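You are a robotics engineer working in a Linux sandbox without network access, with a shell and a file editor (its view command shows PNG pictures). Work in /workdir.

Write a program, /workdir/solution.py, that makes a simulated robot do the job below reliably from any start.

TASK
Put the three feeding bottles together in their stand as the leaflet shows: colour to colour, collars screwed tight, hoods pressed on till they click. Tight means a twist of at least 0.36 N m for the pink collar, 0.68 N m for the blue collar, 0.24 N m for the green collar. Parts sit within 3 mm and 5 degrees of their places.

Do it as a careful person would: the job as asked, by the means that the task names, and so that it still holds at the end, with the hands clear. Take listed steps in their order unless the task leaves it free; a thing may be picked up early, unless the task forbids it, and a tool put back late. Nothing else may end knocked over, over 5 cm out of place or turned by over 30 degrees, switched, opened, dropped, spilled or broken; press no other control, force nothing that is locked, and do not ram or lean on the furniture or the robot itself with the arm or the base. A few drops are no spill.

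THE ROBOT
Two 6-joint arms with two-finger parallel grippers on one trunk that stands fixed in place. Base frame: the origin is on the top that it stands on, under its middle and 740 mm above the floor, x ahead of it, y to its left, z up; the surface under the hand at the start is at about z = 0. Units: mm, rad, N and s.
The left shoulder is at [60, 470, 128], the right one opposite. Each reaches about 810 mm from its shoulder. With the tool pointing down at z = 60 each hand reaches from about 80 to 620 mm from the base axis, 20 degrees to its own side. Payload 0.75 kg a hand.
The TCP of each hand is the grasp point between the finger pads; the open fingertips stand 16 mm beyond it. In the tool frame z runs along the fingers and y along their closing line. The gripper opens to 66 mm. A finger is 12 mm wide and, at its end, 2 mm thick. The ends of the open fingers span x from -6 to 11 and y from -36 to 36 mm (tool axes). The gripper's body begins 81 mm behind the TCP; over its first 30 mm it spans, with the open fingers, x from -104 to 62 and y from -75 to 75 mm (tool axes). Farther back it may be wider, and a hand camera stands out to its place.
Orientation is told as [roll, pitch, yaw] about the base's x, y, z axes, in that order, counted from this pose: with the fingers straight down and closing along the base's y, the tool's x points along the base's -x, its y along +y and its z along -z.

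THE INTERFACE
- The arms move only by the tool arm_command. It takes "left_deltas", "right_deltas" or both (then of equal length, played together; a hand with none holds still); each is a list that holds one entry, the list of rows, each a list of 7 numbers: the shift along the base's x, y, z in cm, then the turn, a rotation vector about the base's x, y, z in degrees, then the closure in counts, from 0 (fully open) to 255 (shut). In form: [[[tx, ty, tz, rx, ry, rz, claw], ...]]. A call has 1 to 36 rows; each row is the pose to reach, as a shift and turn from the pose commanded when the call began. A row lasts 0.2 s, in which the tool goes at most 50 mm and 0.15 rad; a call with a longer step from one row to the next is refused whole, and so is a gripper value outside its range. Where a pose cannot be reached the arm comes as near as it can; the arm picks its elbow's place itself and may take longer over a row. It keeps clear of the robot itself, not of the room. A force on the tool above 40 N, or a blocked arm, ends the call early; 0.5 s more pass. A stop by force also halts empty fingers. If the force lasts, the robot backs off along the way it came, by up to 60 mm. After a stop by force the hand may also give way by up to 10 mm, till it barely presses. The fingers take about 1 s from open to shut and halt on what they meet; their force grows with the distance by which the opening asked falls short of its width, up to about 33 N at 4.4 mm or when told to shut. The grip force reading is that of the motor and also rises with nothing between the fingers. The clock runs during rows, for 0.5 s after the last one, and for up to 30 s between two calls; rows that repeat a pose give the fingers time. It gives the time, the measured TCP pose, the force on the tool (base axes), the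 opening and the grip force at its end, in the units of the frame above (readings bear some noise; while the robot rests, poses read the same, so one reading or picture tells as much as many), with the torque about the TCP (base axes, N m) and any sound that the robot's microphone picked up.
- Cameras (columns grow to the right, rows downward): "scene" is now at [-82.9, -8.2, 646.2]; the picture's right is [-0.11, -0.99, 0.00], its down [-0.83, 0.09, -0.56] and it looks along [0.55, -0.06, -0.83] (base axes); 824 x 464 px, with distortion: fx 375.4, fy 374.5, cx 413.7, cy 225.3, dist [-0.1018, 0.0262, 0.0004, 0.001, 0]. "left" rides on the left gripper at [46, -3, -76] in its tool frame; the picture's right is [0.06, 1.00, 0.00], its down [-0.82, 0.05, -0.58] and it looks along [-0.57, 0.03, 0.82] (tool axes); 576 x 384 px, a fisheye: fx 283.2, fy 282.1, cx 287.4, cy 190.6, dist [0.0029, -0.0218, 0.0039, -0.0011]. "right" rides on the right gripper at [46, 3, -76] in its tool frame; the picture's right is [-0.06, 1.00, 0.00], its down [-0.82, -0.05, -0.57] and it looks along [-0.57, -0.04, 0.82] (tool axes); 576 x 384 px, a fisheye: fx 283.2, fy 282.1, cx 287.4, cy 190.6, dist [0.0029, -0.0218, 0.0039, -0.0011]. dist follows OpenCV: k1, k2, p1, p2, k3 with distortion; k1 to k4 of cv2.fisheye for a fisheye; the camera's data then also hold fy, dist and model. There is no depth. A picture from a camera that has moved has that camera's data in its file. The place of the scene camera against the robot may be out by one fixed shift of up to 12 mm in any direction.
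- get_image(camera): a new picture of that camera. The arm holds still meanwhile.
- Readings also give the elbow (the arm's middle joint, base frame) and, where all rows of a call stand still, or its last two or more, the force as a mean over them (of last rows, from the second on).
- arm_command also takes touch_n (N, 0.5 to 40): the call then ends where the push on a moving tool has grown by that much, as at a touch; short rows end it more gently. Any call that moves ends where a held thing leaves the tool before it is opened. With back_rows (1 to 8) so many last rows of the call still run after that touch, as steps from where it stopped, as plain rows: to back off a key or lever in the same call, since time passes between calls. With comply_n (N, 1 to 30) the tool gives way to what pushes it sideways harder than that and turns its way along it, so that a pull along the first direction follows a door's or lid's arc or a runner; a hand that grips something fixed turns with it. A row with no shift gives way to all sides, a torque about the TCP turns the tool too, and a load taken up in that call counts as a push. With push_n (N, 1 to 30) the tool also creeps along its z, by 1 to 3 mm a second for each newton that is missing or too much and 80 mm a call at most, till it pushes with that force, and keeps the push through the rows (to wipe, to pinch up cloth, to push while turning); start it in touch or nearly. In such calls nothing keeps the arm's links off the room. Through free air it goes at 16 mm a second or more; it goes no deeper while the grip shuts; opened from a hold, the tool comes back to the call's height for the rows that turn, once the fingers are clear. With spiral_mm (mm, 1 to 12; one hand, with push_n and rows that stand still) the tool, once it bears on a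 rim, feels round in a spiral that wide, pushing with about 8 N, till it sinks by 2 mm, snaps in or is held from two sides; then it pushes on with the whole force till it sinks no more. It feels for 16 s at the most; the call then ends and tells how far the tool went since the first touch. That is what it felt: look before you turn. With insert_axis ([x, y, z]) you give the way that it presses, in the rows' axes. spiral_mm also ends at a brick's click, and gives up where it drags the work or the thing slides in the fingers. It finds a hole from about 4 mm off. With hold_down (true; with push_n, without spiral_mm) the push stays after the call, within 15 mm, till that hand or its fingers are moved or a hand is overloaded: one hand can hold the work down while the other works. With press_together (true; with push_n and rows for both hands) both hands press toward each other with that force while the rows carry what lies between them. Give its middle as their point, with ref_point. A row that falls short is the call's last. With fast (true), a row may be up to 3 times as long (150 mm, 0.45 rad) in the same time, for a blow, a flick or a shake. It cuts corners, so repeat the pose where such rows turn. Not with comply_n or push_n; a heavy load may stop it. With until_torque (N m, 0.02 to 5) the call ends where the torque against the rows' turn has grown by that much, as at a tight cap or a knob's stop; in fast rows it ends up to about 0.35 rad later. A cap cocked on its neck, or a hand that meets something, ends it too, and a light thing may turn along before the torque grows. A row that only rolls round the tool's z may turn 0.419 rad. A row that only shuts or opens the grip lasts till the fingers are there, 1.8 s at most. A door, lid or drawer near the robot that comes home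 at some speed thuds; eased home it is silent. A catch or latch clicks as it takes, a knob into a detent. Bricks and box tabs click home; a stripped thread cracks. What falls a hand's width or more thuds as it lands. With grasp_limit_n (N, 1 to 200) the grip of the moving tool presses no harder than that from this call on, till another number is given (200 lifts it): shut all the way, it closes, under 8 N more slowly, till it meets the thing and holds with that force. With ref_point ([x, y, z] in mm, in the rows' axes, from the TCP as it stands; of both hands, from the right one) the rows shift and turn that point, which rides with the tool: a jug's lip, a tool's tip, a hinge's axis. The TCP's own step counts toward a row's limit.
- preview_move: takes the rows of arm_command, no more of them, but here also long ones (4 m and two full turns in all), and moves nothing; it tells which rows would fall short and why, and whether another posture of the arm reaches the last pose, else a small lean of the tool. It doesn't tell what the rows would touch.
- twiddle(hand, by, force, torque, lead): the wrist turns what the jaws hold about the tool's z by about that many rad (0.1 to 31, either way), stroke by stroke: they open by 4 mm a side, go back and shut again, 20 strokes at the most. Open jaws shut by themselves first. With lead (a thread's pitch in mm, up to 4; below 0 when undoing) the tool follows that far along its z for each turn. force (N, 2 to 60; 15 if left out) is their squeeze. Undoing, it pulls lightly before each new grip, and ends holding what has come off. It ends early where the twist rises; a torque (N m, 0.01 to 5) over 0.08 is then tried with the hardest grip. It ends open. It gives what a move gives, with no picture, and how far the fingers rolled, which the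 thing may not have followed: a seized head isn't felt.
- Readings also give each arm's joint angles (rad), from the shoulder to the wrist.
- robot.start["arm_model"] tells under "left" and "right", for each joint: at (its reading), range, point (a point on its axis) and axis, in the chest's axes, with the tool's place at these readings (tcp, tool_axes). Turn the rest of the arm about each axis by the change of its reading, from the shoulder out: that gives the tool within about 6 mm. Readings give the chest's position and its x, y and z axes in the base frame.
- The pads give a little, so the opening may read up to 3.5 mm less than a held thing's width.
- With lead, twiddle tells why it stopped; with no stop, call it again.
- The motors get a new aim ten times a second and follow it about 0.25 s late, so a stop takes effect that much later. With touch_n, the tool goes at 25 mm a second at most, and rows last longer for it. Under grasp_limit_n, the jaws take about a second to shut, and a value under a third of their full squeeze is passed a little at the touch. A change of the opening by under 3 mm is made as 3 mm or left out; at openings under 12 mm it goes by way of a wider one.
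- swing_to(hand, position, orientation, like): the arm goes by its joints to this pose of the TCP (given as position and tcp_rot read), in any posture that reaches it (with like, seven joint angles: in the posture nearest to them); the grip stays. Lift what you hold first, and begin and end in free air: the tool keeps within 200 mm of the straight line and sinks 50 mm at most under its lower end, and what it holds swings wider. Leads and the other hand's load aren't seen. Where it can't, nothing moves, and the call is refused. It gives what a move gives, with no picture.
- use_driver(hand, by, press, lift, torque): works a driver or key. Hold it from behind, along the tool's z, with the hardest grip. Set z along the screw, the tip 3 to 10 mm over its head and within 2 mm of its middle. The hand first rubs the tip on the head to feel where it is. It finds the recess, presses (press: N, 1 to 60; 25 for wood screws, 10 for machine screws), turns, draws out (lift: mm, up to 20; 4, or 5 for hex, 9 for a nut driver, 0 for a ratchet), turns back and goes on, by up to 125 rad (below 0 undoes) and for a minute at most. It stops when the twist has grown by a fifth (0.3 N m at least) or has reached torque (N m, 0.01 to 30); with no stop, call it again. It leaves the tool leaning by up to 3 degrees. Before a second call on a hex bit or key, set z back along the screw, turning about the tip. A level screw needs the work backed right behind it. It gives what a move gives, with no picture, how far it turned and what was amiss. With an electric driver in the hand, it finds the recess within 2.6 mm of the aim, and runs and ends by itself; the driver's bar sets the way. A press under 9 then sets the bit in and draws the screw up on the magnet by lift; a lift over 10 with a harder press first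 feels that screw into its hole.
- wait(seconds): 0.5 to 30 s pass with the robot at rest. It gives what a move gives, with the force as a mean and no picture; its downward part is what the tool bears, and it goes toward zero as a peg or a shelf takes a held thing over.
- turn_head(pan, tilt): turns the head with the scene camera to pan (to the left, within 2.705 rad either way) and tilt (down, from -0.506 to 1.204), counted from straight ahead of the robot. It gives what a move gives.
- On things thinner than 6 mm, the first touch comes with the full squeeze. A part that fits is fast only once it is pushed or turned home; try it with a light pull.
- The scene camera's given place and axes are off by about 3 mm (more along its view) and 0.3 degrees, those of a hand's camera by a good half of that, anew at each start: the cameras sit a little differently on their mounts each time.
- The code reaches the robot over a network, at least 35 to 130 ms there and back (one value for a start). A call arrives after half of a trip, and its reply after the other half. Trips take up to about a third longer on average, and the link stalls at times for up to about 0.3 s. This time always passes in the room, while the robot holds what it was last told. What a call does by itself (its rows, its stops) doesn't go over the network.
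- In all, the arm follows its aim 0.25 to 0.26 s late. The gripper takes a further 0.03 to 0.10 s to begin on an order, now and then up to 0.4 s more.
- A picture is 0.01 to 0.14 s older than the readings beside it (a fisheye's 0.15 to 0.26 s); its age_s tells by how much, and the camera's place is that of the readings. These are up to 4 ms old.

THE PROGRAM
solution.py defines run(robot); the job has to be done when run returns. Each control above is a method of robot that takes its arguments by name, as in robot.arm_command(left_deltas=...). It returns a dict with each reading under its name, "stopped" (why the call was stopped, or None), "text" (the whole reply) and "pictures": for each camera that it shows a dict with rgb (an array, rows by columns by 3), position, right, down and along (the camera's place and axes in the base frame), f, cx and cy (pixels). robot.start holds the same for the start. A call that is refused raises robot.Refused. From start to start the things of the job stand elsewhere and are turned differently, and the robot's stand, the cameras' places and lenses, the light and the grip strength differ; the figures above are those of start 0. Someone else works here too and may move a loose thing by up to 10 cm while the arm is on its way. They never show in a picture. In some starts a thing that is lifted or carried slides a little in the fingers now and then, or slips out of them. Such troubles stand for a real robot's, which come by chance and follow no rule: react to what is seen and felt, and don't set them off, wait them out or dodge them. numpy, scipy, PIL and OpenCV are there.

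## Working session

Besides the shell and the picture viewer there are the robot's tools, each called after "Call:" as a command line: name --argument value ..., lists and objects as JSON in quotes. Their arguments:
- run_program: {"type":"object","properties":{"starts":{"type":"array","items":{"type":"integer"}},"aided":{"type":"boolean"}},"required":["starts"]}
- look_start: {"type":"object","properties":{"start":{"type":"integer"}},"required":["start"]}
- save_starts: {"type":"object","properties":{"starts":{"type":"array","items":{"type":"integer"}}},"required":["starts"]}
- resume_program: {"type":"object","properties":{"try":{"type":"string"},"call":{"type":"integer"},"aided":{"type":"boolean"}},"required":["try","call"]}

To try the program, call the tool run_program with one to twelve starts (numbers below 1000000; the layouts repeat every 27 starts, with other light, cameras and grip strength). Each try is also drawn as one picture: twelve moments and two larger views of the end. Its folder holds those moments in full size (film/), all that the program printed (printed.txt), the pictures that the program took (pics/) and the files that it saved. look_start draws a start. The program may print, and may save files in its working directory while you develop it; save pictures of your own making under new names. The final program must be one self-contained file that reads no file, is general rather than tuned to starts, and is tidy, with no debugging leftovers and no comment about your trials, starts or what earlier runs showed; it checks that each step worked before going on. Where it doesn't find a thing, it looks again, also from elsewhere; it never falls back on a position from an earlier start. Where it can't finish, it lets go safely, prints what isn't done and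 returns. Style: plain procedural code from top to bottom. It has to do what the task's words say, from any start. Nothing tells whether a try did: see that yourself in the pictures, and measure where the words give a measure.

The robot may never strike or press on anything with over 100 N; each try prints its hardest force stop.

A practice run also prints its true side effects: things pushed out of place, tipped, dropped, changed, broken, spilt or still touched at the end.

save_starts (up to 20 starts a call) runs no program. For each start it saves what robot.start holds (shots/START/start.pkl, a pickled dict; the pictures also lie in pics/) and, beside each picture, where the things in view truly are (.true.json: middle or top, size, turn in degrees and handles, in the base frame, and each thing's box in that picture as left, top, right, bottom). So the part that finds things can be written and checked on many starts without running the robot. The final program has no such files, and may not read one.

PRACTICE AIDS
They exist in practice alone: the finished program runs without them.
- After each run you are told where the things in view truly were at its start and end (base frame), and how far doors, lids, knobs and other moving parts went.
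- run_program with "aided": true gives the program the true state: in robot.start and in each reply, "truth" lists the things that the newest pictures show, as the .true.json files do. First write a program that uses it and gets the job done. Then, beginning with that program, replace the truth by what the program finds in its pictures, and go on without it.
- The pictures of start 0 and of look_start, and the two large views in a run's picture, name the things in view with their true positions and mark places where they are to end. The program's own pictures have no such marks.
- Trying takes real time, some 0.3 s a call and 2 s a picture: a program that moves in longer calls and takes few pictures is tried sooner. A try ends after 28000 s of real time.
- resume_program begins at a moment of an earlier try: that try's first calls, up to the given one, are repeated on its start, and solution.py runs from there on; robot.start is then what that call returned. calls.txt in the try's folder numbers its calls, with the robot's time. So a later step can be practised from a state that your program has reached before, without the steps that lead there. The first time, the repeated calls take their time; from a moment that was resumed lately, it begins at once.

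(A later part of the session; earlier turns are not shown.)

View /workdir/v/scenes2.png

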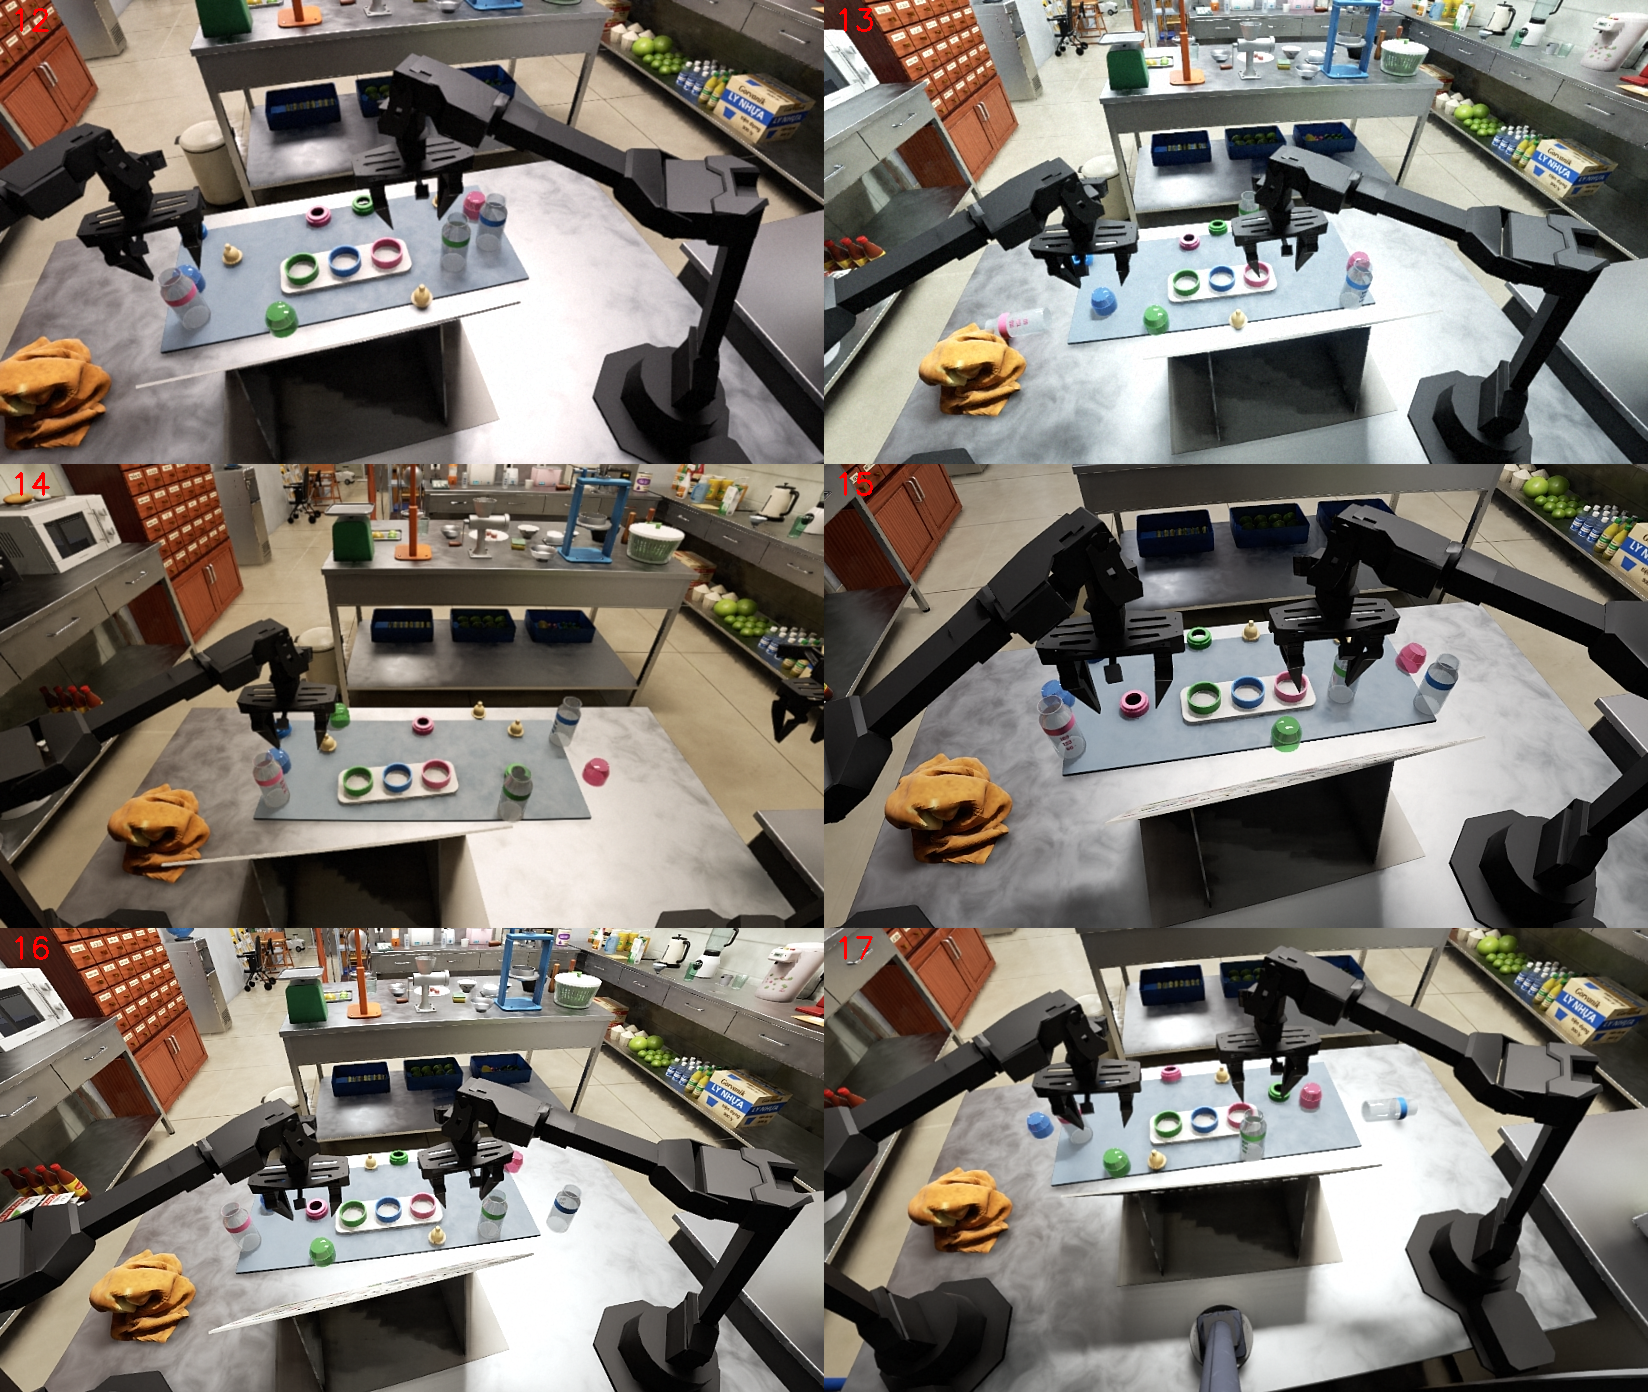

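```bash
cd /workdir; cat > solution.py <<'EOF'
import numpy as np, os, sys
from scipy.spatial.transform import Rotation as Rot
def run(robot):
    print(os.getcwd(), os.listdir('.'), os.path.exists('/workdir/layouts.txt'), sys.version)
    print([a for a in dir(robot) if not a.startswith('_')])
    st = robot.start
    def go(hand, st, pos, rpy, claw=0):
        p0 = np.array(st[hand+'_position']); R0 = Rot.from_euler('xyz', st[hand+'_tcp_rot'])
        d = np.array(pos)-p0
        rv = (Rot.from_euler('xyz', rpy)*R0.inv()).as_rotvec()
        n = int(max(np.linalg.norm(d)/30, np.linalg.norm(rv)/0.12))+1
        rows = [list(d*k/n/10)+list(np.degrees(rv*k/n))+[claw] for k in range(1,n+1)]
        r = robot.arm_command(**{hand+'_deltas':[rows]})
        print(r['text']); print(list(r['pictures'].keys()), [k for k in r])
        return r
    st = go('right', st, [350,-400,300],[0,0,0])
    st = go('left', st, [420,60,250],[0,0,-1.5])
    st = go('left', st, [420,60,250],[0,0,-3.0])
    st = go('left', st, [360,60,180],[0,-0.3,-3.1])
    r = robot.get_image(camera='left'); print(r['text'])
    st = go('left', st, [360,-120,180],[0,-0.3,-3.1])
    r = robot.get_image(camera='left')
    st = go('left', st, [330,-30,170],[0,-0.3,-3.1])
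    r = robot.get_image(camera='left')
    r = robot.get_image(camera='scene')
EOF
```

```text
(no output)
```

Call:
run_program --starts '[0]' --aided true

```text
start 0: the program ran to its end; ended at 12 s after 10 calls; force stops 0; side effects: none; picture: runs/003_start0/film.png
truly, at the start (base frame, mm): bottle stand middle [467.0, -20.0, 24.0], turned 90.0 degrees; pink feeding bottle middle [398.0, 300.0, 71.0], turned 147.0 degrees; latex teat middle [522.0, -268.0, 31.0], turned 8.0 degrees; blue feeding bottle middle [378.0, -466.0, 27.0], turned 174.0 degrees; latex teat middle [666.0, -169.0, 27.0], turned -10.0 degrees; green feeding bottle middle [442.0, -228.0, 71.0], turned -77.0 degrees; latex teat middle [665.0, -15.0, 27.0], turned 117.0 degrees; pink collar middle [461.0, 182.0, 20.0], turned -168.0 degrees; pink hood middle [613.0, -355.0, 32.0], turned 48.0 degrees; blue collar middle [629.0, 285.0, 20.0], turned 0.0 degrees; blue hood middle [492.0, 346.0, 29.0], turned 138.0 degrees; green collar middle [359.0, -78.0, 20.0], turned 104.0 degrees; green hood middle [373.0, 184.0, 32.0], turned 49.0 degrees; bottle leaflet middle [198.0, -30.0, 133.0], turned 93.0 degrees; bottle mat middle [502.0, -20.0, 4.0], turned 90.0 degrees; orange t-shirt middle [313.0, 508.0, 32.0], its own corners (two of the hem, then the upper outer ends) [[317.0, 429.0, 1.0], [309.0, 501.0, 1.0], [411.0, 557.0, 1.0], [236.0, 453.0, 1.0]], the middle of its top edge [336.0, 592.0, 5.0], 20% lying open
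truly, at the end (base frame, mm): bottle stand middle [467.0, -20.0, 24.0], turned 90.0 degrees; pink feeding bottle middle [398.0, 300.0, 71.0], turned 147.0 degrees; latex teat middle [522.0, -268.0, 31.0], turned 8.0 degrees; blue feeding bottle middle [378.0, -466.0, 27.0], turned 174.0 degrees; latex teat middle [666.0, -169.0, 27.0], turned -10.0 degrees; green feeding bottle middle [442.0, -228.0, 71.0], turned -77.0 degrees; pink collar middle [461.0, 182.0, 20.0], turned -168.0 degrees; pink hood middle [613.0, -355.0, 32.0], turned 48.0 degrees; blue collar middle [629.0, 285.0, 20.0], turned 0.0 degrees; green collar middle [359.0, -78.0, 20.0], turned 104.0 degrees; green hood middle [373.0, 184.0, 32.0], turned 49.0 degrees; bottle leaflet middle [198.0, -30.0, 133.0], turned 93.0 degrees; bottle mat middle [502.0, -20.0, 4.0], turned 90.0 degrees
38.1, 264.0, 267.1]
left hand out of reach, approached as far as the arm can: row 1 (row 1: the arm is stretched; short by 10.0 mm and 0.0 rad)
right_position: [352.0, -398.3, 303.2]
right_tcp_rot: [0.007, 0.011, -0.004]
right_force: [1.7, 1.5, 0.9]
right_ft_torque: [-0.02, -0.04, -0.02]
right_width: 65.9
right_grip_force: 0.2
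right_joint angles: [0.234, -0.162, 0.0, 1.499, 0.01, 1.812, 0.239]
right_elbow: [70.2, -468.0, 433.8]
left joints allow a turn about the tool's z of: [0.873, -5.061]
chest position: [0.1, -0.2, 128.0]
chest axes: [[1.0, 0.0, 0.0], [0.0, 1.0, 0.0], [0.0, 0.0, 1.0]]
head pan, tilt: [-0.106, 0.979]
[] ['stopped', 'text', 'clock', 'left_position', 'left_tcp_rot', 'left_force', 'left_ft_torque', 'left_width', 'left_grip_force', 'left_joint angles', 'left_elbow', 'left hand out of reach, approached as far as the arm can', 'right_position', 'right_tcp_rot', 'right_force', 'right_ft_torque', 'right_width', 'right_grip_force', 'right_joint angles', 'right_elbow', "left joints allow a turn about the tool's z of", 'chest position', 'chest axes', 'head pan, tilt', 'truth', 'pictures']
clock: 11.8
left_position: [365.7, 39.2, 177.9]
left_tcp_rot: [0.035, -0.29, -3.088]
left_force: [-2.6, 2.2, -4.6]
left_ft_torque: [-1.62, -1.12, 0.54]
left_width: 65.9
left_grip_force: 0.0
left_joint angles: [0.86, 0.918, 0.0, 0.29, 0.284, 2.068, -2.103]
left_elbow: [239.0, 261.9, 263.0]
left hand out of reach, approached as far as the arm can: row 1 (row 1: the arm is stretched; short by 25.0 mm and 0.017 rad)
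right_position: [352.0, -398.3, 303.2]
right_tcp_rot: [0.009, 0.011, -0.004]
right_force: [2.0, 0.3, 1.3]
right_ft_torque: [-0.05, -0.05, -0.06]
right_width: 65.9
right_grip_force: 0.1
right_joint angles: [0.234, -0.162, 0.0, 1.499, 0.01, 1.812, 0.239]
right_elbow: [70.2, -468.0, 433.8]
left joints allow a turn about the tool's z of: [0.873, -5.061]
chest position: [0.1, -0.2, 128.0]
chest axes: [[1.0, 0.0, 0.0], [0.0, 1.0, 0.0], [0.0, 0.0, 1.0]]
head pan, tilt: [-0.106, 0.979]
[] ['stopped', 'text', 'clock', 'left_position', 'left_tcp_rot', 'left_force', 'left_ft_torque', 'left_width', 'left_grip_force', 'left_joint angles', 'left_elbow', 'left hand out of reach, approached as far as the arm can', 'right_position', 'right_tcp_rot', 'right_force', 'right_ft_torque', 'right_width', 'right_grip_force', 'right_joint angles', 'right_elbow', "left joints allow a turn about the tool's z of", 'chest position', 'chest axes', 'head pan, tilt', 'truth', 'pictures']
```

```bash
cd /workdir; ls -R runs/003_start0 | head -50; head -c 2500 runs/003_start0/printed.txt; cat runs/003_start0/calls.txt | cut -c1-200
```

```text
runs/003_start0:
calls.txt
film
film.png
pics
printed.txt
solution.py

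runs/003_start0/film:
00_0s.png
01_0s.png
02_5s.png
03_5s.png
04_5s.png
05_11s.png
06_11s.png
07_12s.png
08_12s.png
09_12s.png
10_12s.png
11_12s.png

runs/003_start0/pics:
000_left.json
000_left.png
000_right.json
000_right.png
000_scene.json
000_scene.png
006_left.json
006_left.png
009_left.json
009_left.png
011_left.json
011_left.png
012_scene.json
012_scene.png
/workdir/runs/003_start0 ['.link', 'solution.py', 'printed.txt', 'pics'] True 3.13.15 (main, Aug  5 2026, 12:25:43) [GCC 15.3.0]
['Refused', 'start']
clock: 2.4
left_position: [315.5, 159.8, 246.9]
left_tcp_rot: [0.016, 0.012, -0.004]
left_force: [1.0, -1.7, 1.2]
left_ft_torque: [0.04, 0.03, 0.0]
left_width: 65.9
left_grip_force: 0.2
left_joint angles: [0.881, 0.164, 0.0, 1.299, 0.0, 1.698, 0.878]
left_elbow: [128.0, 387.0, 414.1]
right_position: [353.6, -397.5, 303.2]
right_tcp_rot: [0.009, 0.007, -0.005]
right_force: [4.0, 1.7, 3.7]
right_ft_torque: [-0.04, -0.02, -0.08]
right_width: 65.9
right_grip_force: 0.1
right_joint angles: [0.236, -0.159, 0.0, 1.497, 0.01, 1.81, 0.243]
right_elbow: [71.0, -467.0, 434.1]
right joints allow a turn about the tool's z of: [2.793, -3.142]
chest position: [0.1, -0.2, 128.0]
chest axes: [[1.0, 0.0, 0.0], [0.0, 1.0, 0.0], [0.0, 0.0, 1.0]]
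head pan, tilt: [-0.106, 0.979]
[] ['stopped', 'text', 'clock', 'left_position', 'left_tcp_rot', 'left_force', 'left_ft_torque', 'left_width', 'left_grip_force', 'left_joint angles', 'left_elbow', 'right_position', 'right_tcp_rot', 'right_force', 'right_ft_torque', 'right_width', 'right_grip_force', 'right_joint angles', 'right_elbow', "right joints allow a turn about the tool's z of", 'chest position', 'chest axes', 'head pan, tilt', 'truth', 'pictures']
clock: 5.1
left_position: [393.5, 79.3, 247.8]
left_tcp_rot: [-0.016, -0.004, -1.117]
left_force: [-3.7, 4.1, -4.0]
left_ft_torque: [-0.73, -0.65, 0.08]
left_width: 65.9
left_grip_force: 0.0
left_joint angles: [0.857, 0.775, 0.0, 0.283, 0.019, 2.084, -0.251]
left_elbow: [225.0, 279.0, 301.0]
left hand out of reach, approached as far as the arm can: row 10 (row 10: joint 5 at its end (1 is at the shoulder); short by 4.0 mm and 0.035 rad)
right_position: [352.4, -398.0, 303.2]
right_tcp_rot: [0.007, 0.009, -0.004]
right_force: [3.1, 0.7, 1.1]
right_ft_torque: [-0.02, -0.06, -0.06]
right_width: 65.9
right_grip_force: 0.0
right_joint angles: [0.236, -0.161, 0.0, 1.497, 0.01, 1.812, 0.239]
right_elbow: [71.0, -467.0, 434.1]
left joints allow a turn about the tool's z of: [2.793, -3.316]
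chest position: [0.1, -0.2, 128.0]
chest axes: [[1.0, 0.0, 0.0], [0.0, 1.0, 0.0], [0.0, 0.0, 1.0]]
head pan, tilt: [-0.106, 0.979]
[] ['stopped', 'text', 'clock', 'left_position', 'left_tcp_rot', 'left_force', 'left_ft_torque', 'left_width', 'left_grip_force', 'left_joint angles', 'left_elbow', 'left hand out of reach, approached as far as the arm can', 'righ1 2.4 s arm_command
2 5.1 s arm_command
3 6.1 s arm_command
4 9.9 s arm_command
5 10.0 s get_image
6 10.9 s arm_command
7 11.0 s get_image
8 11.8 s arm_command
9 11.9 s get_image
10 12.0 s get_image
```

View /workdir/runs/003_start0/film.png

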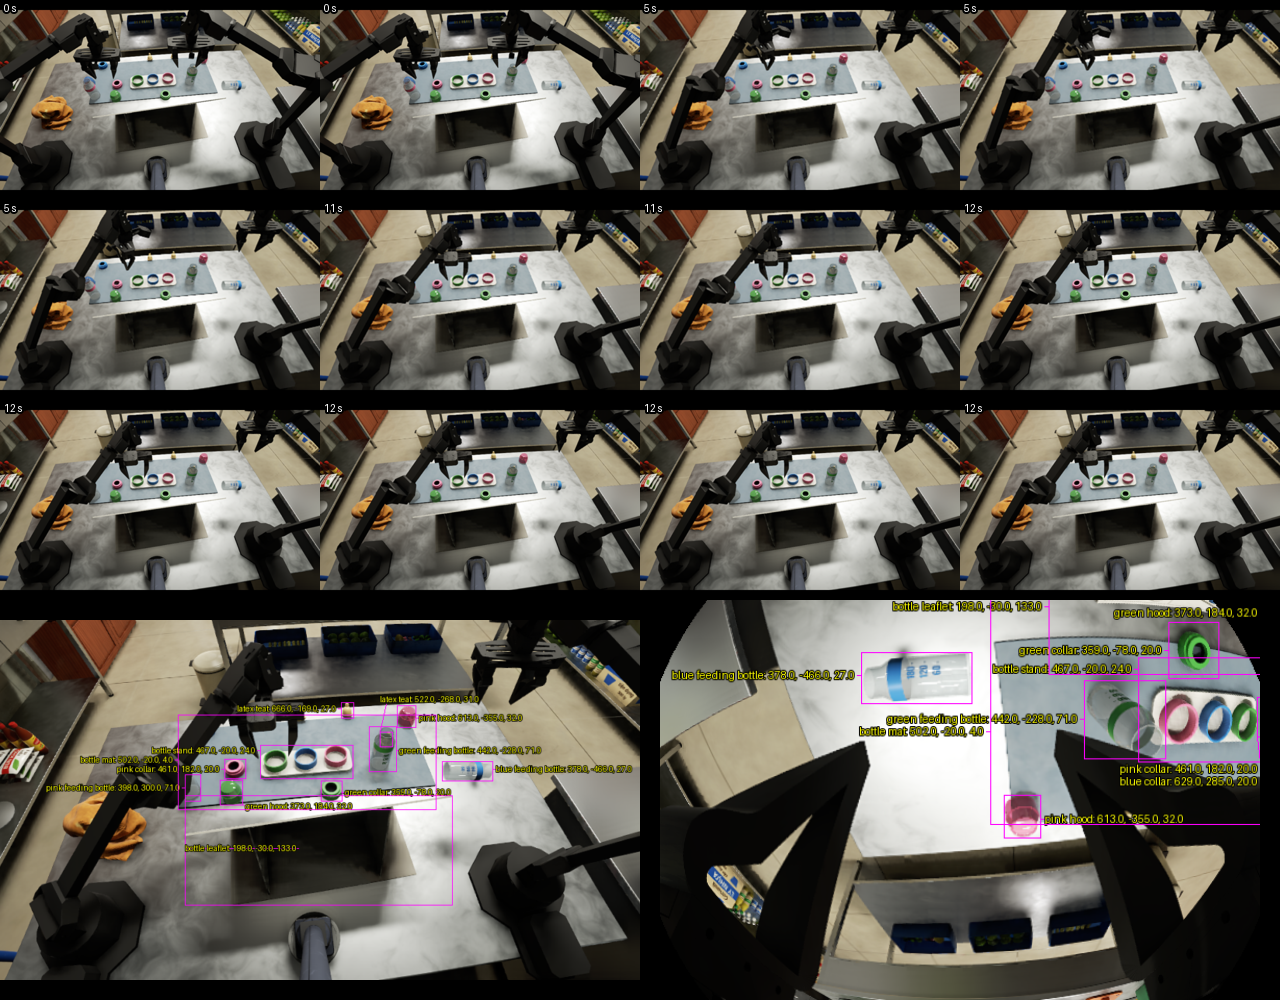

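```bash
cd /workdir; python3 -c "
import cv2
im=cv2.imread('runs/003_start0/pics/009_left.png'); cv2.imwrite('v/a.png',cv2.resize(im[::-1,::-1],None,fx=2.5,fy=2.5,interpolation=cv2.INTER_CUBIC))"
```

```text
(no output)
```

View /workdir/v/a.png

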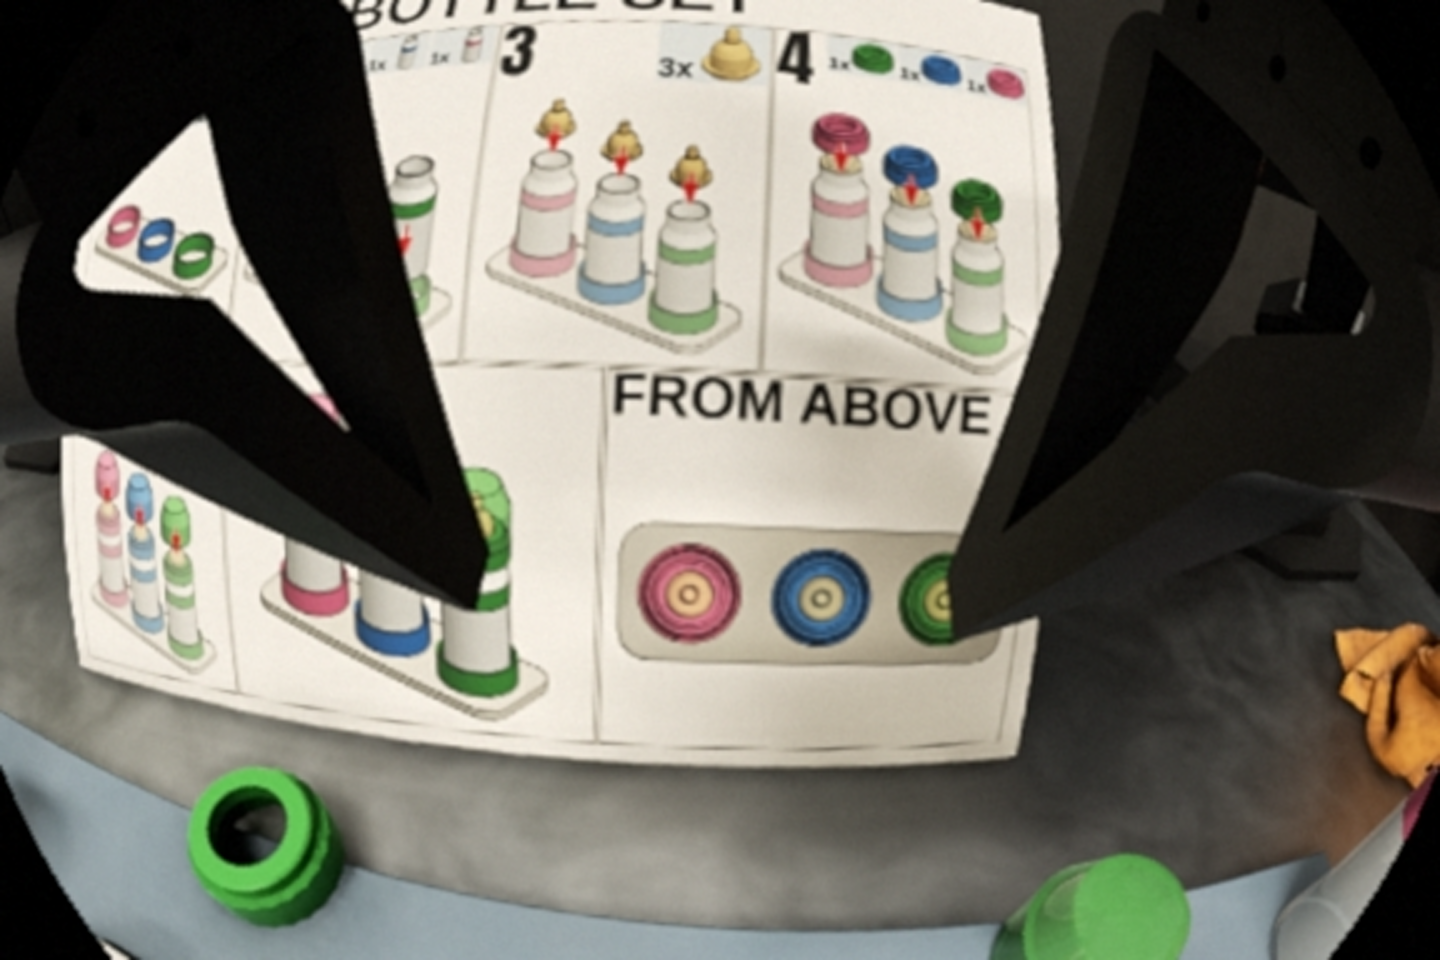

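```bash
cd /workdir
cat > kin.py <<'EOF'
import numpy as np
from scipy.spatial.transform import Rotation as Rot
DOWN = np.diag([-1.0, 1.0, -1.0])
SIDE = {'left': 1.0, 'right': -1.0}
UPPER, BEND, FORE, HAND = 305.85, 0.19596, 300.0, 199.8
def rx(a): c,s=np.cos(a),np.sin(a); return np.array([[1,0,0],[0,c,-s],[0,s,c]])
def ry(a): c,s=np.cos(a),np.sin(a); return np.array([[c,0,s],[0,1,0],[-s,0,c]])
def rz(a): c,s=np.cos(a),np.sin(a); return np.array([[c,-s,0],[s,c,0],[0,0,1]])
def shoulder(hand): return np.array([60.0, 470.0*SIDE[hand], 128.0])
def fk(hand, q):
    """q: six joints; returns tcp, R, elbow, wrist"""
    s = -SIDE[hand]
    A = rz(s*q[0])
    e = shoulder(hand) + A @ ry(q[1]+BEND) @ [0,0,UPPER]
    B = A @ ry(q[1]+q[2])
    w = e + B @ [0,0,FORE]
    R = B @ rz(s*q[3]) @ ry(q[4]) @ rz(s*q[5])
    return w + R[:,2]*HAND, R, e, w
def ik(hand, p, R, flip=False):
    s = -SIDE[hand]
    w = p - R[:,2]*HAND - shoulder(hand)
    d = np.linalg.norm(w)
    if d > UPPER+FORE-0.5: return None
    a = np.arctan2(w[1], w[0])
    el = np.arctan2(np.hypot(w[0], w[1]), w[2])
    u = el - np.arccos((UPPER**2+d*d-FORE**2)/(2*UPPER*d))
    f = el + np.arccos((FORE**2+d*d-UPPER**2)/(2*FORE*d))
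    M = (rz(a) @ ry(f)).T @ R
    b = np.arccos(np.clip(M[2,2],-1,1))
    r1, r2 = np.arctan2(M[1,2], M[0,2]), np.arctan2(M[2,1], -M[2,0])
    if flip:
        b = -b; r1 -= np.pi*np.sign(r1); r2 -= np.pi*np.sign(r2)
    return np.array([s*a, u-BEND, f-u+BEND, s*r1, b, s*r2])
def pose(rd, hand):
    return np.array(rd[hand+'_position'],float), Rot.from_euler('xyz', rd[hand+'_tcp_rot']).as_matrix() @ DOWN
def joints(rd, hand):
    return np.delete(np.array(rd[hand+'_joint angles'],float), 2)
def tool(az, tilt, spin=0.0):
    """fingers lean by tilt from straight down toward azimuth az"""
    return rz(az) @ ry(-tilt) @ DOWN @ rz(spin)
EOF
python3 -c "
import pickle,numpy as np
from kin import *
np.set_printoptions(precision=4,suppress=True)
for s in (0,5,14):
  st=pickle.load(open(f'shots/{s}/start.pkl','rb'))
  for h in SIDE:
    m=st['arm_model'][h]; q=np.delete(m['at'],2)
    p,R,e,w=fk(h,q)
    print(p-np.array(m['tcp'])-[0,0,128], np.abs(R-np.array(m['tool_axes']).T).max(), ik(h,p,R)-q, pose(st,h)[0]-p, st['chest position'])
    P,RR=pose(st,h); c=st['pictures'][h]; print('   cam',RR.T@(c['position']-P), RR.T@c['right'],RR.T@c['along'], c['f'],c['cx'],c['cy'],c['dist'])
  c=st['pictures']['scene']; print(c['position'],c['f'],c['cx'],c['dist'], st['head pan, tilt'])
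"

```

```text
[-0.1126  0.0295 -0.0736] 0.0008316746116932821 [ 0.  0. -0.  0.  0.  0.] [0.1126 0.0705 0.0736] [0.1, -0.2, 128.0]
   cam [ 46.5494  -3.6254 -75.7234] [0.0602 0.9981 0.0003] [-0.5747  0.0344  0.8177] 283.2 287.4 190.6 [ 0.0029 -0.0218  0.0039 -0.0011]
[-0.0192 -0.0533 -0.0836] 0.0007984489059258849 [ 0.  0. -0. -0. -0. -0.] [-0.0808 -0.0467  0.0836] [0.1, -0.2, 128.0]
   cam [ 46.9443   3.0991 -76.4096] [-0.0589  0.9983  0.001 ] [-0.5737 -0.0346  0.8184] 283.2 287.4 190.6 [ 0.0029 -0.0218  0.0039 -0.0011]
[-82.9  -8.2 646.2] 375.4 413.7 [-0.1018  0.0262  0.0004  0.001   0.    ] [-0.106, 0.979]
[-0.0783  0.0302 -0.0546] 0.0008262197817226705 [ 0.  0.  0.  0. -0. -0.] [-0.0217 -0.0302 -0.0454] [0.0, -0.0, 127.9]
   cam [ 45.4326  -2.8516 -75.5349] [ 0.0603  0.9983 -0.0003] [-0.5724  0.0348  0.8192] 283.2 287.4 190.6 [ 0.0029 -0.0218  0.0039 -0.0011]
[-0.102   0.0043 -0.077 ] 0.0007658173027852294 [ 0. -0.  0. -0. -0.  0.] [ 0.202  -0.2043  0.077 ] [0.0, -0.0, 127.9]
   cam [ 47.1103   2.2115 -76.6787] [-0.0588  0.9984 -0.0002] [-0.5719 -0.0335  0.8196] 283.2 287.4 190.6 [ 0.0029 -0.0218  0.0039 -0.0011]
[-70.6  -5.7 662.2] 362.1 413.7 [-0.1018  0.0262  0.0004  0.001   0.    ] [-0.065, 0.791]
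[-0.0367  0.0447 -0.0912] 0.0008250065526292406 [ 0.  0.  0. -0. -0.  0.] [0.2367 0.0553 0.2912] [0.0, 0.0, 128.2]
   cam [ 46.4023  -2.1802 -75.4052] [ 0.0581  0.9982 -0.0006] [-0.5743  0.0339  0.818 ] 283.2 287.4 190.6 [ 0.0029 -0.0218  0.0039 -0.0011]
[-0.0629  0.0147 -0.0879] 0.0008411252775574469 [-0. -0.  0. -0.  0. -0.] [ 0.0629 -0.1147  0.0879] [0.0, 0.0, 128.2]
   cam [ 45.9584   2.6727 -76.5877] [-0.0609  0.9981 -0.001 ] [-0.5737 -0.0342  0.8184] 283.2 287.4 190.6 [ 0.0029 -0.0218  0.0039 -0.0011]
[-64.2  -0.2 674. ] 374.5 413.7 [-0.1018  0.0262  0.0004  0.001   0.    ] [-0.002, 0.661]
```

```bash
cd /workdir; cat > dev.py <<'EOF'
import numpy as np, pickle, atexit
from kin import *
np.set_printoptions(precision=3,suppress=True,linewidth=200)
class Rec:
    def __init__(s, robot):
        s.r=robot; s.start=robot.start; s.Refused=robot.Refused; s.n=0; s.f=open('log.pkl','wb'); s.last=robot.start; s.tag=''
        pickle.dump(('start',{},robot.start,''),s.f)
    def __getattr__(s,name):
        def f(**k):
            s.n+=1
            r=getattr(s.r,name)(**k)
            pickle.dump((name,k,r,s.tag),s.f); s.f.flush()
            if 'left_position' in r: s.last=r
            return r
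        return f
def load(d):
    out=[]
    with open(d+'/log.pkl','rb') as f:
        while True:
            try: out.append(pickle.load(f))
            except EOFError: return out
CMD={}; CLAW={'left':0,'right':0}
def init(robot):
    r=Rec(robot)
    for h in SIDE: CMD[h]=pose(r.start,h)
    return r
def rows_to(hand, path, claw):
    p0,R0=CMD[hand]
    return [[float(v) for v in list((p-p0)/10)+list(Rot.from_matrix(R@R0.T).as_rotvec(degrees=True))]+[claw] for p,R in path]
def send(r,hand,path,claw=None,**k):
    if claw is not None: CLAW[hand]=claw
    for i in range(0,len(path),36):
        part=path[i:i+36]
        rd=r.arm_command(**{hand+'_deltas':[rows_to(hand,part,CLAW[hand])]},**k)
        CMD[hand]=part[-1]
        extra=[l for l in rd['text'].split('\n') if not l.startswith(('left_','right_','chest','head','clock')) and 'joints allow' not in l]
        if extra or rd['stopped']: print('   !',r.n,rd['stopped'],extra)
        if rd['stopped']:
            CMD[hand]=pose(rd,hand); break
    return rd
def line(r,hand,p,R=None,step=25,hold=0,**k):
    p0,R0=CMD[hand]; p=np.array(p,float)
    if R is None: R=R0
    rv=Rot.from_matrix(R@R0.T).as_rotvec()
    n=int(max(np.linalg.norm(p-p0)/step,np.linalg.norm(rv)/0.13))+1
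    path=[(p0+(p-p0)*i/n,Rot.from_rotvec(rv*i/n).as_matrix()@R0) for i in range(1,n+1)]
    return send(r,hand,path+[path[-1]]*hold,**k)
def jmove(r,hand,p,R,hold=0,**k):
    q0=ik(hand,*CMD[hand]); q1=ik(hand,np.array(p,float),R)
    if q1 is None: print('unreachable',hand,p); return None
    n=2
    while True:
        path=[fk(hand,q0+(q1-q0)*i/n)[:2] for i in range(n+1)]
        if all(np.linalg.norm(a[0]-b[0])<35 and Rot.from_matrix(a[1]@b[1].T).magnitude()<0.14 for a,b in zip(path,path[1:])): break
        n+=1
    return send(r,hand,path[1:]+[path[-1]]*hold,**k)
def azim(hand,p):
    d=np.array(p)-shoulder(hand); return np.arctan2(d[1],d[0])
def mintilt(hand,p,spin=0):
    for t in np.radians(np.arange(0,95,2)):
        q=ik(hand,np.array(p,float),tool(azim(hand,p),t,spin))
        if q is not None and q[2]>0.45 and q[4]<2.0: return t
def report(r,hand,tag=''):
    p,R=pose(r.last,hand)
    print(r.n,tag,hand,'p',p,'err',p-CMD[hand][0],'roterr',Rot.from_matrix(R@CMD[hand][1].T).as_rotvec(degrees=True).round(1),'F',r.last[hand+'_force'],'T',r.last[hand+'_ft_torque'],'w',r.last[hand+'_width'],r.last[hand+'_grip_force'])
def snap(r,cam,tag=''):
    r.tag=tag; x=r.get_image(camera=cam); r.tag=''; return x
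EOF
cat > solution.py <<'EOF'
import sys; sys.path.insert(0,'/workdir')
from dev import *
def run(robot):
    r=init(robot)
    d=np.radians
    jmove(r,'right',[300,-480,280],tool(0,0),hold=2); report(r,'right')
    jmove(r,'left',[300,480,280],tool(0,0),hold=2); report(r,'left')
    snap(r,'scene','clear')
    r.turn_head(pan=0.0,tilt=0.9); snap(r,'scene','clear')
    rng=np.random.default_rng(1)
    for h in ('left','right'):
        s=SIDE[h]
        for p,t,sp in [([400,200,230],0,0),([400,200,230],30,0),([450,100,230],25,0),([450,100,230],25,40),([450,100,230],25,-40),([480,0,220],45,0),([480,0,220],70,0),([480,-100,220],70,0),([560,100,220],50,0),([560,200,220],30,0),([500,300,240],5,0),([400,300,240],0,60),([400,200,230],0,0)]:
            p=[p[0],p[1]*s,p[2]]
            if jmove(r,h,p,tool(azim(h,p),d(t),d(sp)*s),hold=2) is None: continue
            report(r,h); snap(r,h,'cal')
        jmove(r,h,[300,480*s,280],tool(0,0),hold=2)
    # gripper shape
    jmove(r,'right',[400,-60,300],tool(d(50),d(45)),hold=2); report(r,'right')
    jmove(r,'left',[330,220,300],tool(d(-50),d(60)),hold=2); report(r,'left')
    snap(r,'left','shape'); snap(r,'scene','shape')
    jmove(r,'right',[400,-60,300],tool(d(50),d(45),d(90)),hold=2); report(r,'right')
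    snap(r,'left','shape'); snap(r,'scene','shape')
    jmove(r,'right',[400,-60,300],tool(d(50),d(45),d(-90)),hold=2); report(r,'right')
    snap(r,'left','shape'); snap(r,'scene','shape')
EOF
```

```text
(no output)
```

Call:
run_program --starts '[12]' --aided true

```text
start 12: the program ran to its end; ended at 94 s after 69 calls; force stops 0; side effects: none; picture: runs/004_start12/film.png
truly, at the start (base frame, mm): bottle stand middle [467.0, -20.0, 24.0], turned 90.0 degrees; pink feeding bottle middle [412.0, 270.0, 71.0], turned 90.0 degrees; latex teat middle [602.0, -260.0, 31.0], turned 90.0 degrees; blue feeding bottle middle [459.0, -322.0, 71.0], turned -14.0 degrees; latex teat middle [353.0, -148.0, 31.0], turned -114.0 degrees; green feeding bottle middle [425.0, -233.0, 71.0], turned 117.0 degrees; latex teat middle [545.0, 208.0, 31.0], turned 37.0 degrees; pink collar middle [622.0, 21.0, 20.0], turned -108.0 degrees; pink hood middle [559.0, -327.0, 32.0], turned -10.0 degrees; blue collar middle [638.0, 298.0, 20.0], turned 123.0 degrees; blue hood middle [490.0, 288.0, 32.0], turned 69.0 degrees; green collar middle [633.0, -84.0, 20.0], turned 28.0 degrees; green hood middle [360.0, 109.0, 32.0], turned 77.0 degrees; bottle leaflet middle [203.0, 2.0, 133.0], turned 91.0 degrees; bottle mat middle [502.0, -20.0, 4.0], turned 90.0 degrees; orange t-shirt middle [313.0, 508.0, 32.0], its own corners (two of the hem, then the upper outer ends) [[317.0, 429.0, 1.0], [309.0, 501.0, 1.0], [411.0, 557.0, 1.0], [236.0, 453.0, 1.0]], the middle of its top edge [336.0, 592.0, 5.0], 20% lying open
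truly, at the end (base frame, mm): bottle stand middle [467.0, -20.0, 24.0], turned 90.0 degrees; pink feeding bottle middle [412.0, 270.0, 71.0], turned 90.0 degrees; latex teat middle [602.0, -260.0, 31.0], turned 90.0 degrees; blue feeding bottle middle [459.0, -322.0, 71.0], turned -14.0 degrees; latex teat middle [353.0, -148.0, 31.0], turned -114.0 degrees; green feeding bottle middle [425.0, -233.0, 71.0], turned 117.0 degrees; latex teat middle [545.0, 208.0, 31.0], turned 37.0 degrees; pink collar middle [622.0, 21.0, 20.0], turned -108.0 degrees; pink hood middle [559.0, -327.0, 32.0], turned -10.0 degrees; blue collar middle [638.0, 298.0, 20.0], turned 123.0 degrees; blue hood middle [490.0, 288.0, 32.0], turned 69.0 degrees; green collar middle [633.0, -84.0, 20.0], turned 28.0 degrees; green hood middle [360.0, 109.0, 32.0], turned 77.0 degrees; bottle leaflet middle [203.0, 2.0, 133.0], turned 91.0 degrees; bottle mat middle [502.0, -20.0, 4.0], turned 90.0 degrees; orange t-shirt middle [313.0, 508.0, 32.0], its own corners (two of the hem, then the upper outer ends) [[317.0, 429.0, 1.0], [309.0, 501.0, 1.0], [411.0, 557.0, 1.0], [236.0, 453.0, 1.0]], the middle of its top edge [336.0, 592.0, 5.0], 20% lying open
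.1 0.0
28  left p [402.9 300.7 238.8] err [ 2.9  0.7 -1.2] roterr [-0.4  2.2  0.8] F [5.5, -2.0, 1.9] T [0.02, -0.03, 0.07] w 66.1 0.0
30  left p [400.4 202.7 228.6] err [ 0.4  2.7 -1.4] roterr [-0.2  1.  -0.2] F [-4.7, 3.2, -3.0] T [-0.05, 0.0, -0.08] w 66.1 0.0
33  right p [ 397.9 -204.9  231.3] err [-2.1 -4.9  1.3] roterr [ 0.4  1.1 -0.1] F [-3.5, -5.5, -3.1] T [0.0, 0.08, 0.03] w 66.1 0.1
35  right p [ 401.4 -201.4  227.9] err [ 1.4 -1.4 -2.1] roterr [0.3 1.2 0.2] F [5.3, 4.1, 1.4] T [-0.04, 0.07, 0.02] w 66.1 0.0
37  right p [ 449.5 -105.8  226.6] err [-0.5 -5.8 -3.4] roterr [0.2 1.3 0.3] F [-4.9, -5.1, -3.2] T [0.03, -0.03, 0.01] w 66.1 0.1
39  right p [ 449.7 -104.   227.4] err [-0.3 -4.  -2.6] roterr [-0.2  2.1  0. ] F [-5.1, -5.1, -3.5] T [0.06, -0.01, -0.06] w 66.1 0.1
41  right p [ 452.2 -101.7  222. ] err [ 2.2 -1.7 -8. ] roterr [-0.2  0.8  0. ] F [4.6, 3.1, 1.9] T [-0.08, 0.03, 0.03] w 66.1 0.1
43  right p [479.7  -4.7 213.9] err [-0.3 -4.7 -6.1] roterr [-0.5  1.7  0.3] F [-5.4, -5.9, -1.6] T [-0.07, 0.09, -0.01] w 66.1 0.1
45  right p [483.   -0.7 205.3] err [  3.   -0.7 -14.7] roterr [-1.2  1.6  0.2] F [7.0, 3.6, -1.5] T [-0.02, 0.1, 0.04] w 66.1 0.0
47  right p [478.8  96.4 211.1] err [-1.2 -3.6 -8.9] roterr [-0.6  0.6  0.8] F [-5.0, -8.1, -0.9] T [0.05, -0.06, 0.02] w 66.1 0.0
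49  right p [562.3 -98.5 205.8] err [  2.3   1.5 -14.2] roterr [-0.1  1.7  1. ] F [6.4, 4.6, -0.6] T [0.1, -0.04, -0.07] w 66.1 0.1
51  right p [ 559.1 -196.9  202.5] err [ -0.9   3.1 -17.5] roterr [-0.4  2.4  1. ] F [-1.0, 0.2, -3.8] T [0.0, -0.07, 0.06] w 66.1 0.1
53  right p [ 500.  -298.7  228. ] err [ -0.    1.3 -12. ] roterr [0.3 2.3 0.4] F [-0.1, -0.2, -2.6] T [0.04, -0.07, 0.06] w 66.1 0.1
55  right p [ 403.3 -301.4  238.6] err [ 3.3 -1.4 -1.4] roterr [ 0.3  2.4 -0.9] F [6.0, 2.9, 2.6] T [0.03, -0.03, -0.01] w 66.1 0.2
57  right p [ 398.  -202.4  229.9] err [-2.  -2.4 -0.1] roterr [0.4 1.4 0.1] F [-5.3, -4.3, -2.9] T [0.07, -0.05, 0.04] w 66.1 0.1
60  right p [399.7 -64.3 296.6] err [-0.3 -4.3 -3.4] roterr [-0.3  1.6  0.5] F [-3.6, -4.6, -2.6] T [-0.12, 0.04, -0.03] w 66.1 0.1
61  left p [331.6 219.  300.9] err [ 1.6 -1.   0.9] roterr [-0.1  0.9 -0.5] F [1.2, -1.4, 2.6] T [0.04, 0.11, 0.0] w 66.1 0.1
64  right p [401.5 -63.2 297.6] err [ 1.5 -3.2 -2.4] roterr [-0.9 -0.3 -0.6] F [-1.8, -2.4, -1.1] T [0.09, -0.06, 0.05] w 66.1 0.0
67  right p [399.6 -61.7 296.1] err [-0.4 -1.7 -3.9] roterr [-1.7  2.4  0.3] F [-3.1, -2.9, -1.7] T [-0.05, 0.07, -0.05] w 66.1 0.0
```

```bash
cd /workdir; cat > show.py <<'EOF'
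import sys,cv2,numpy as np
from dev import load
def sheet(ims,cols,name='v/a.png',scale=1.0):
    h=max(i.shape[0] for i in ims); w=max(i.shape[1] for i in ims)
    ims=[np.pad(i,((0,h-i.shape[0]),(0,w-i.shape[1]),(0,0))) for i in ims]
    while len(ims)%cols: ims.append(ims[0]*0)
    im=np.vstack([np.hstack(ims[i:i+cols]) for i in range(0,len(ims),cols)])
    if scale!=1: im=cv2.resize(im,None,fx=scale,fy=scale,interpolation=cv2.INTER_AREA if scale<1 else cv2.INTER_CUBIC)
    cv2.imwrite(name,im[:,:,::-1])
def pics(d,tag=None,cam=None):
    out=[]
    for i,(n,k,r,t) in enumerate(load(d)):
        if n=='get_image' and (tag is None or t.startswith(tag)) and (cam is None or k['camera']==cam):
            out.append((i,k['camera'],r['pictures'][k['camera']],r,t))
    return out
def label(im,s):
    im=np.ascontiguousarray(im).copy(); cv2.putText(im,s,(4,16),0,0.5,(255,255,0),1,cv2.LINE_AA); return im
EOF
python3 -c "
from show import *
P=pics('runs/004_start12','shape')
g=lambda a:(255*(a/255.)**0.6).astype(np.uint8)
sheet([label(g(p['rgb']),str(i)) for i,c,p,r,t in P if c=='left']+[label(g(cv2.resize(p['rgb'][0:256,250:634],(576,384),interpolation=cv2.INTER_CUBIC)),str(i)) for i,c,p,r,t in P if c=='scene'],3)
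print(P[0][3].keys())
"
```

```text
dict_keys(['stopped', 'text', 'taken', 'truth', 'pictures'])
```

View /workdir/v/a.png

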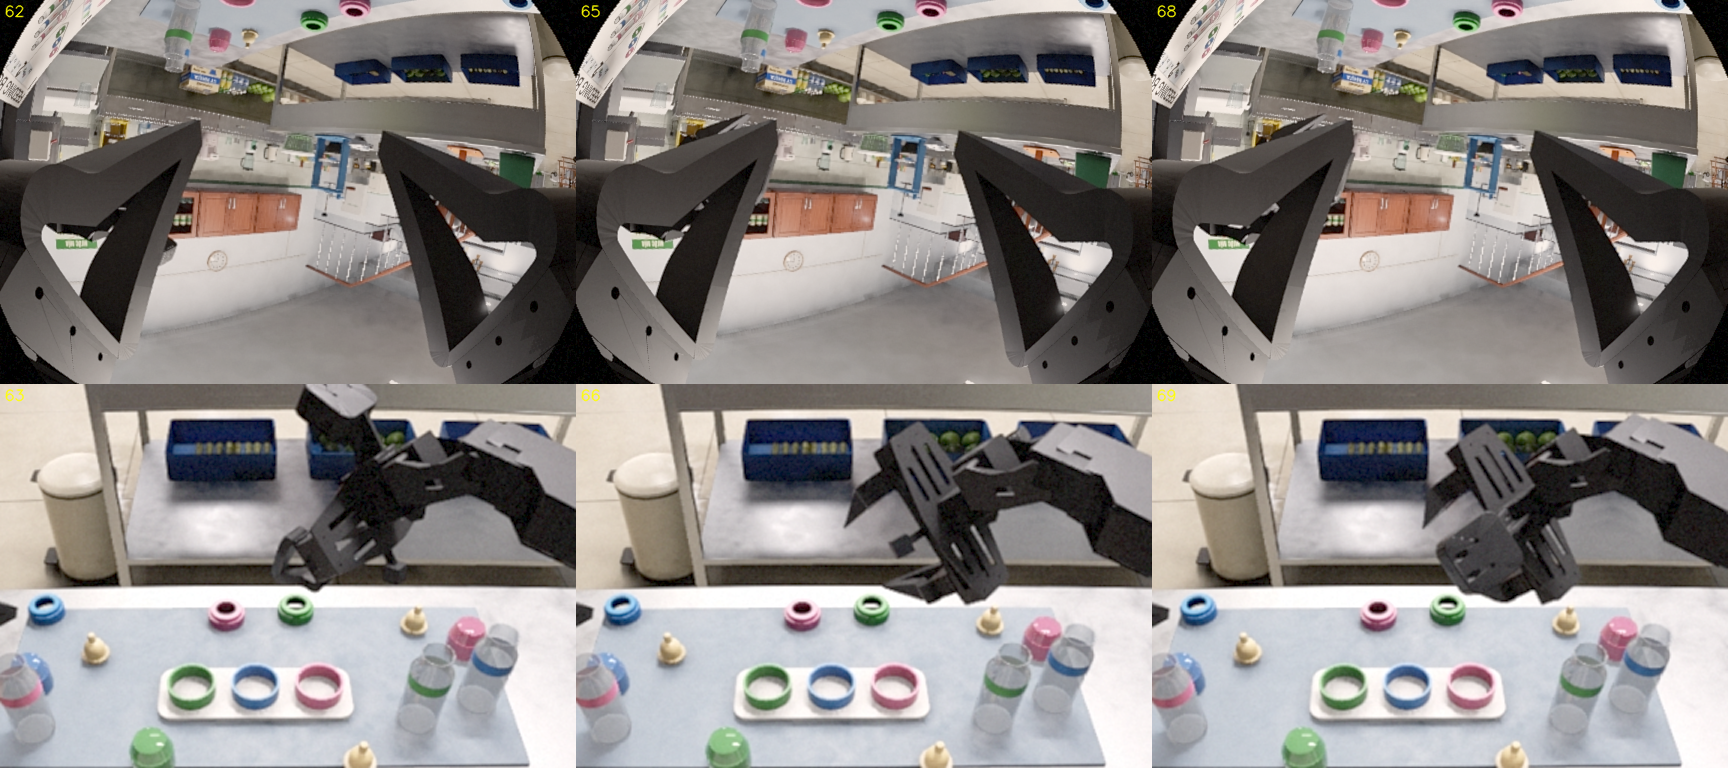

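```bash
cd /workdir; cat > camlib.py <<'EOF'
import numpy as np, cv2
def cam_of(p):
    R=np.array([p['right'],p['down'],p['along']],float).T
    u,_,vt=np.linalg.svd(R)
    return dict(p=np.array(p['position'],float),R=u@vt,f=np.array([p['f'],p['fy']]),c=np.array([p['cx'],p['cy']]),k=np.array(p['dist'],float),fish=p['model']=='fisheye')
def project(cam,P):
    X=(np.asarray(P,float)-cam['p'])@cam['R']
    k=cam['k']
    if cam['fish']:
        r=np.hypot(X[...,0],X[...,1])+1e-9
        t=np.arctan2(r,X[...,2]); t2=np.minimum(t,1.5)**2
        xy=X[...,:2]*(t*(1+t2*(k[0]+t2*(k[1]+t2*(k[2]+t2*k[3]))))/r)[...,None]
    else:
        z=np.maximum(X[...,2],1e-3); x=X[...,0]/z; y=X[...,1]/z; r2=x*x+y*y
        g=1+r2*(k[0]+r2*(k[1]+r2*k[4]))
        xy=np.stack([x*g+2*k[2]*x*y+k[3]*(r2+2*x*x),y*g+k[2]*(r2+2*y*y)+2*k[3]*x*y],-1)
    return xy*cam['f']+cam['c']
def rays(cam,uv):
    xy=(np.asarray(uv,float)-cam['c'])/cam['f']; k=cam['k']
    if cam['fish']:
        r=np.linalg.norm(xy,axis=-1)+1e-12; t=r.copy()
        for _ in range(8):
            t2=t*t; t=np.minimum(r/(1+t2*(k[0]+t2*(k[1]+t2*(k[2]+t2*k[3])))),1.6)
        d=np.concatenate([xy*(np.sin(t)/r)[...,None],np.cos(t)[...,None]],-1)
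    else:
        x,y=xy[...,0],xy[...,1]
        for _ in range(10):
            r2=x*x+y*y; g=1+r2*(k[0]+r2*(k[1]+r2*k[4]))
            x,y=(xy[...,0]-2*k[2]*x*y-k[3]*(r2+2*x*x))/g,(xy[...,1]-k[2]*(r2+2*y*y)-2*k[3]*x*y)/g
        d=np.stack([x,y,np.ones_like(x)],-1); d/=np.linalg.norm(d,axis=-1,keepdims=True)
    return d@cam['R'].T
EOF
python3 -c "
from show import *
from camlib import *
P=pics('runs/004_start12','cal')
print(P[0][3]['text'],P[0][3]['taken'],P[0][3]['truth'][0] if isinstance(P[0][3]['truth'],list) else P[0][3]['truth'])
import json
T=json.load(open('shots/12/pics/000_scene.true.json'))['things']
ims=[]
for j in (0,2,5,8,9,10,13,15,21):
    i,c,p,r,t=P[j]; im=p['rgb'].copy(); cam=cam_of(p)
    for t in T:
        u=project(cam,t['centre']); cv2.drawMarker(im,tuple(int(v) for v in u),(255,0,0),0,10,1)
    ims.append(label(im,str(i)))
sheet(ims,3)
"
```

```text
taken  {'name': 'bottle stand', 'centre': [467.0, -20.0, 24.0], 'size': [260.0, 90.0, 32.0], 'yaw': 90.0, 'tilt': 0, 'foot_top_z': [8.0, 40.0]}
```

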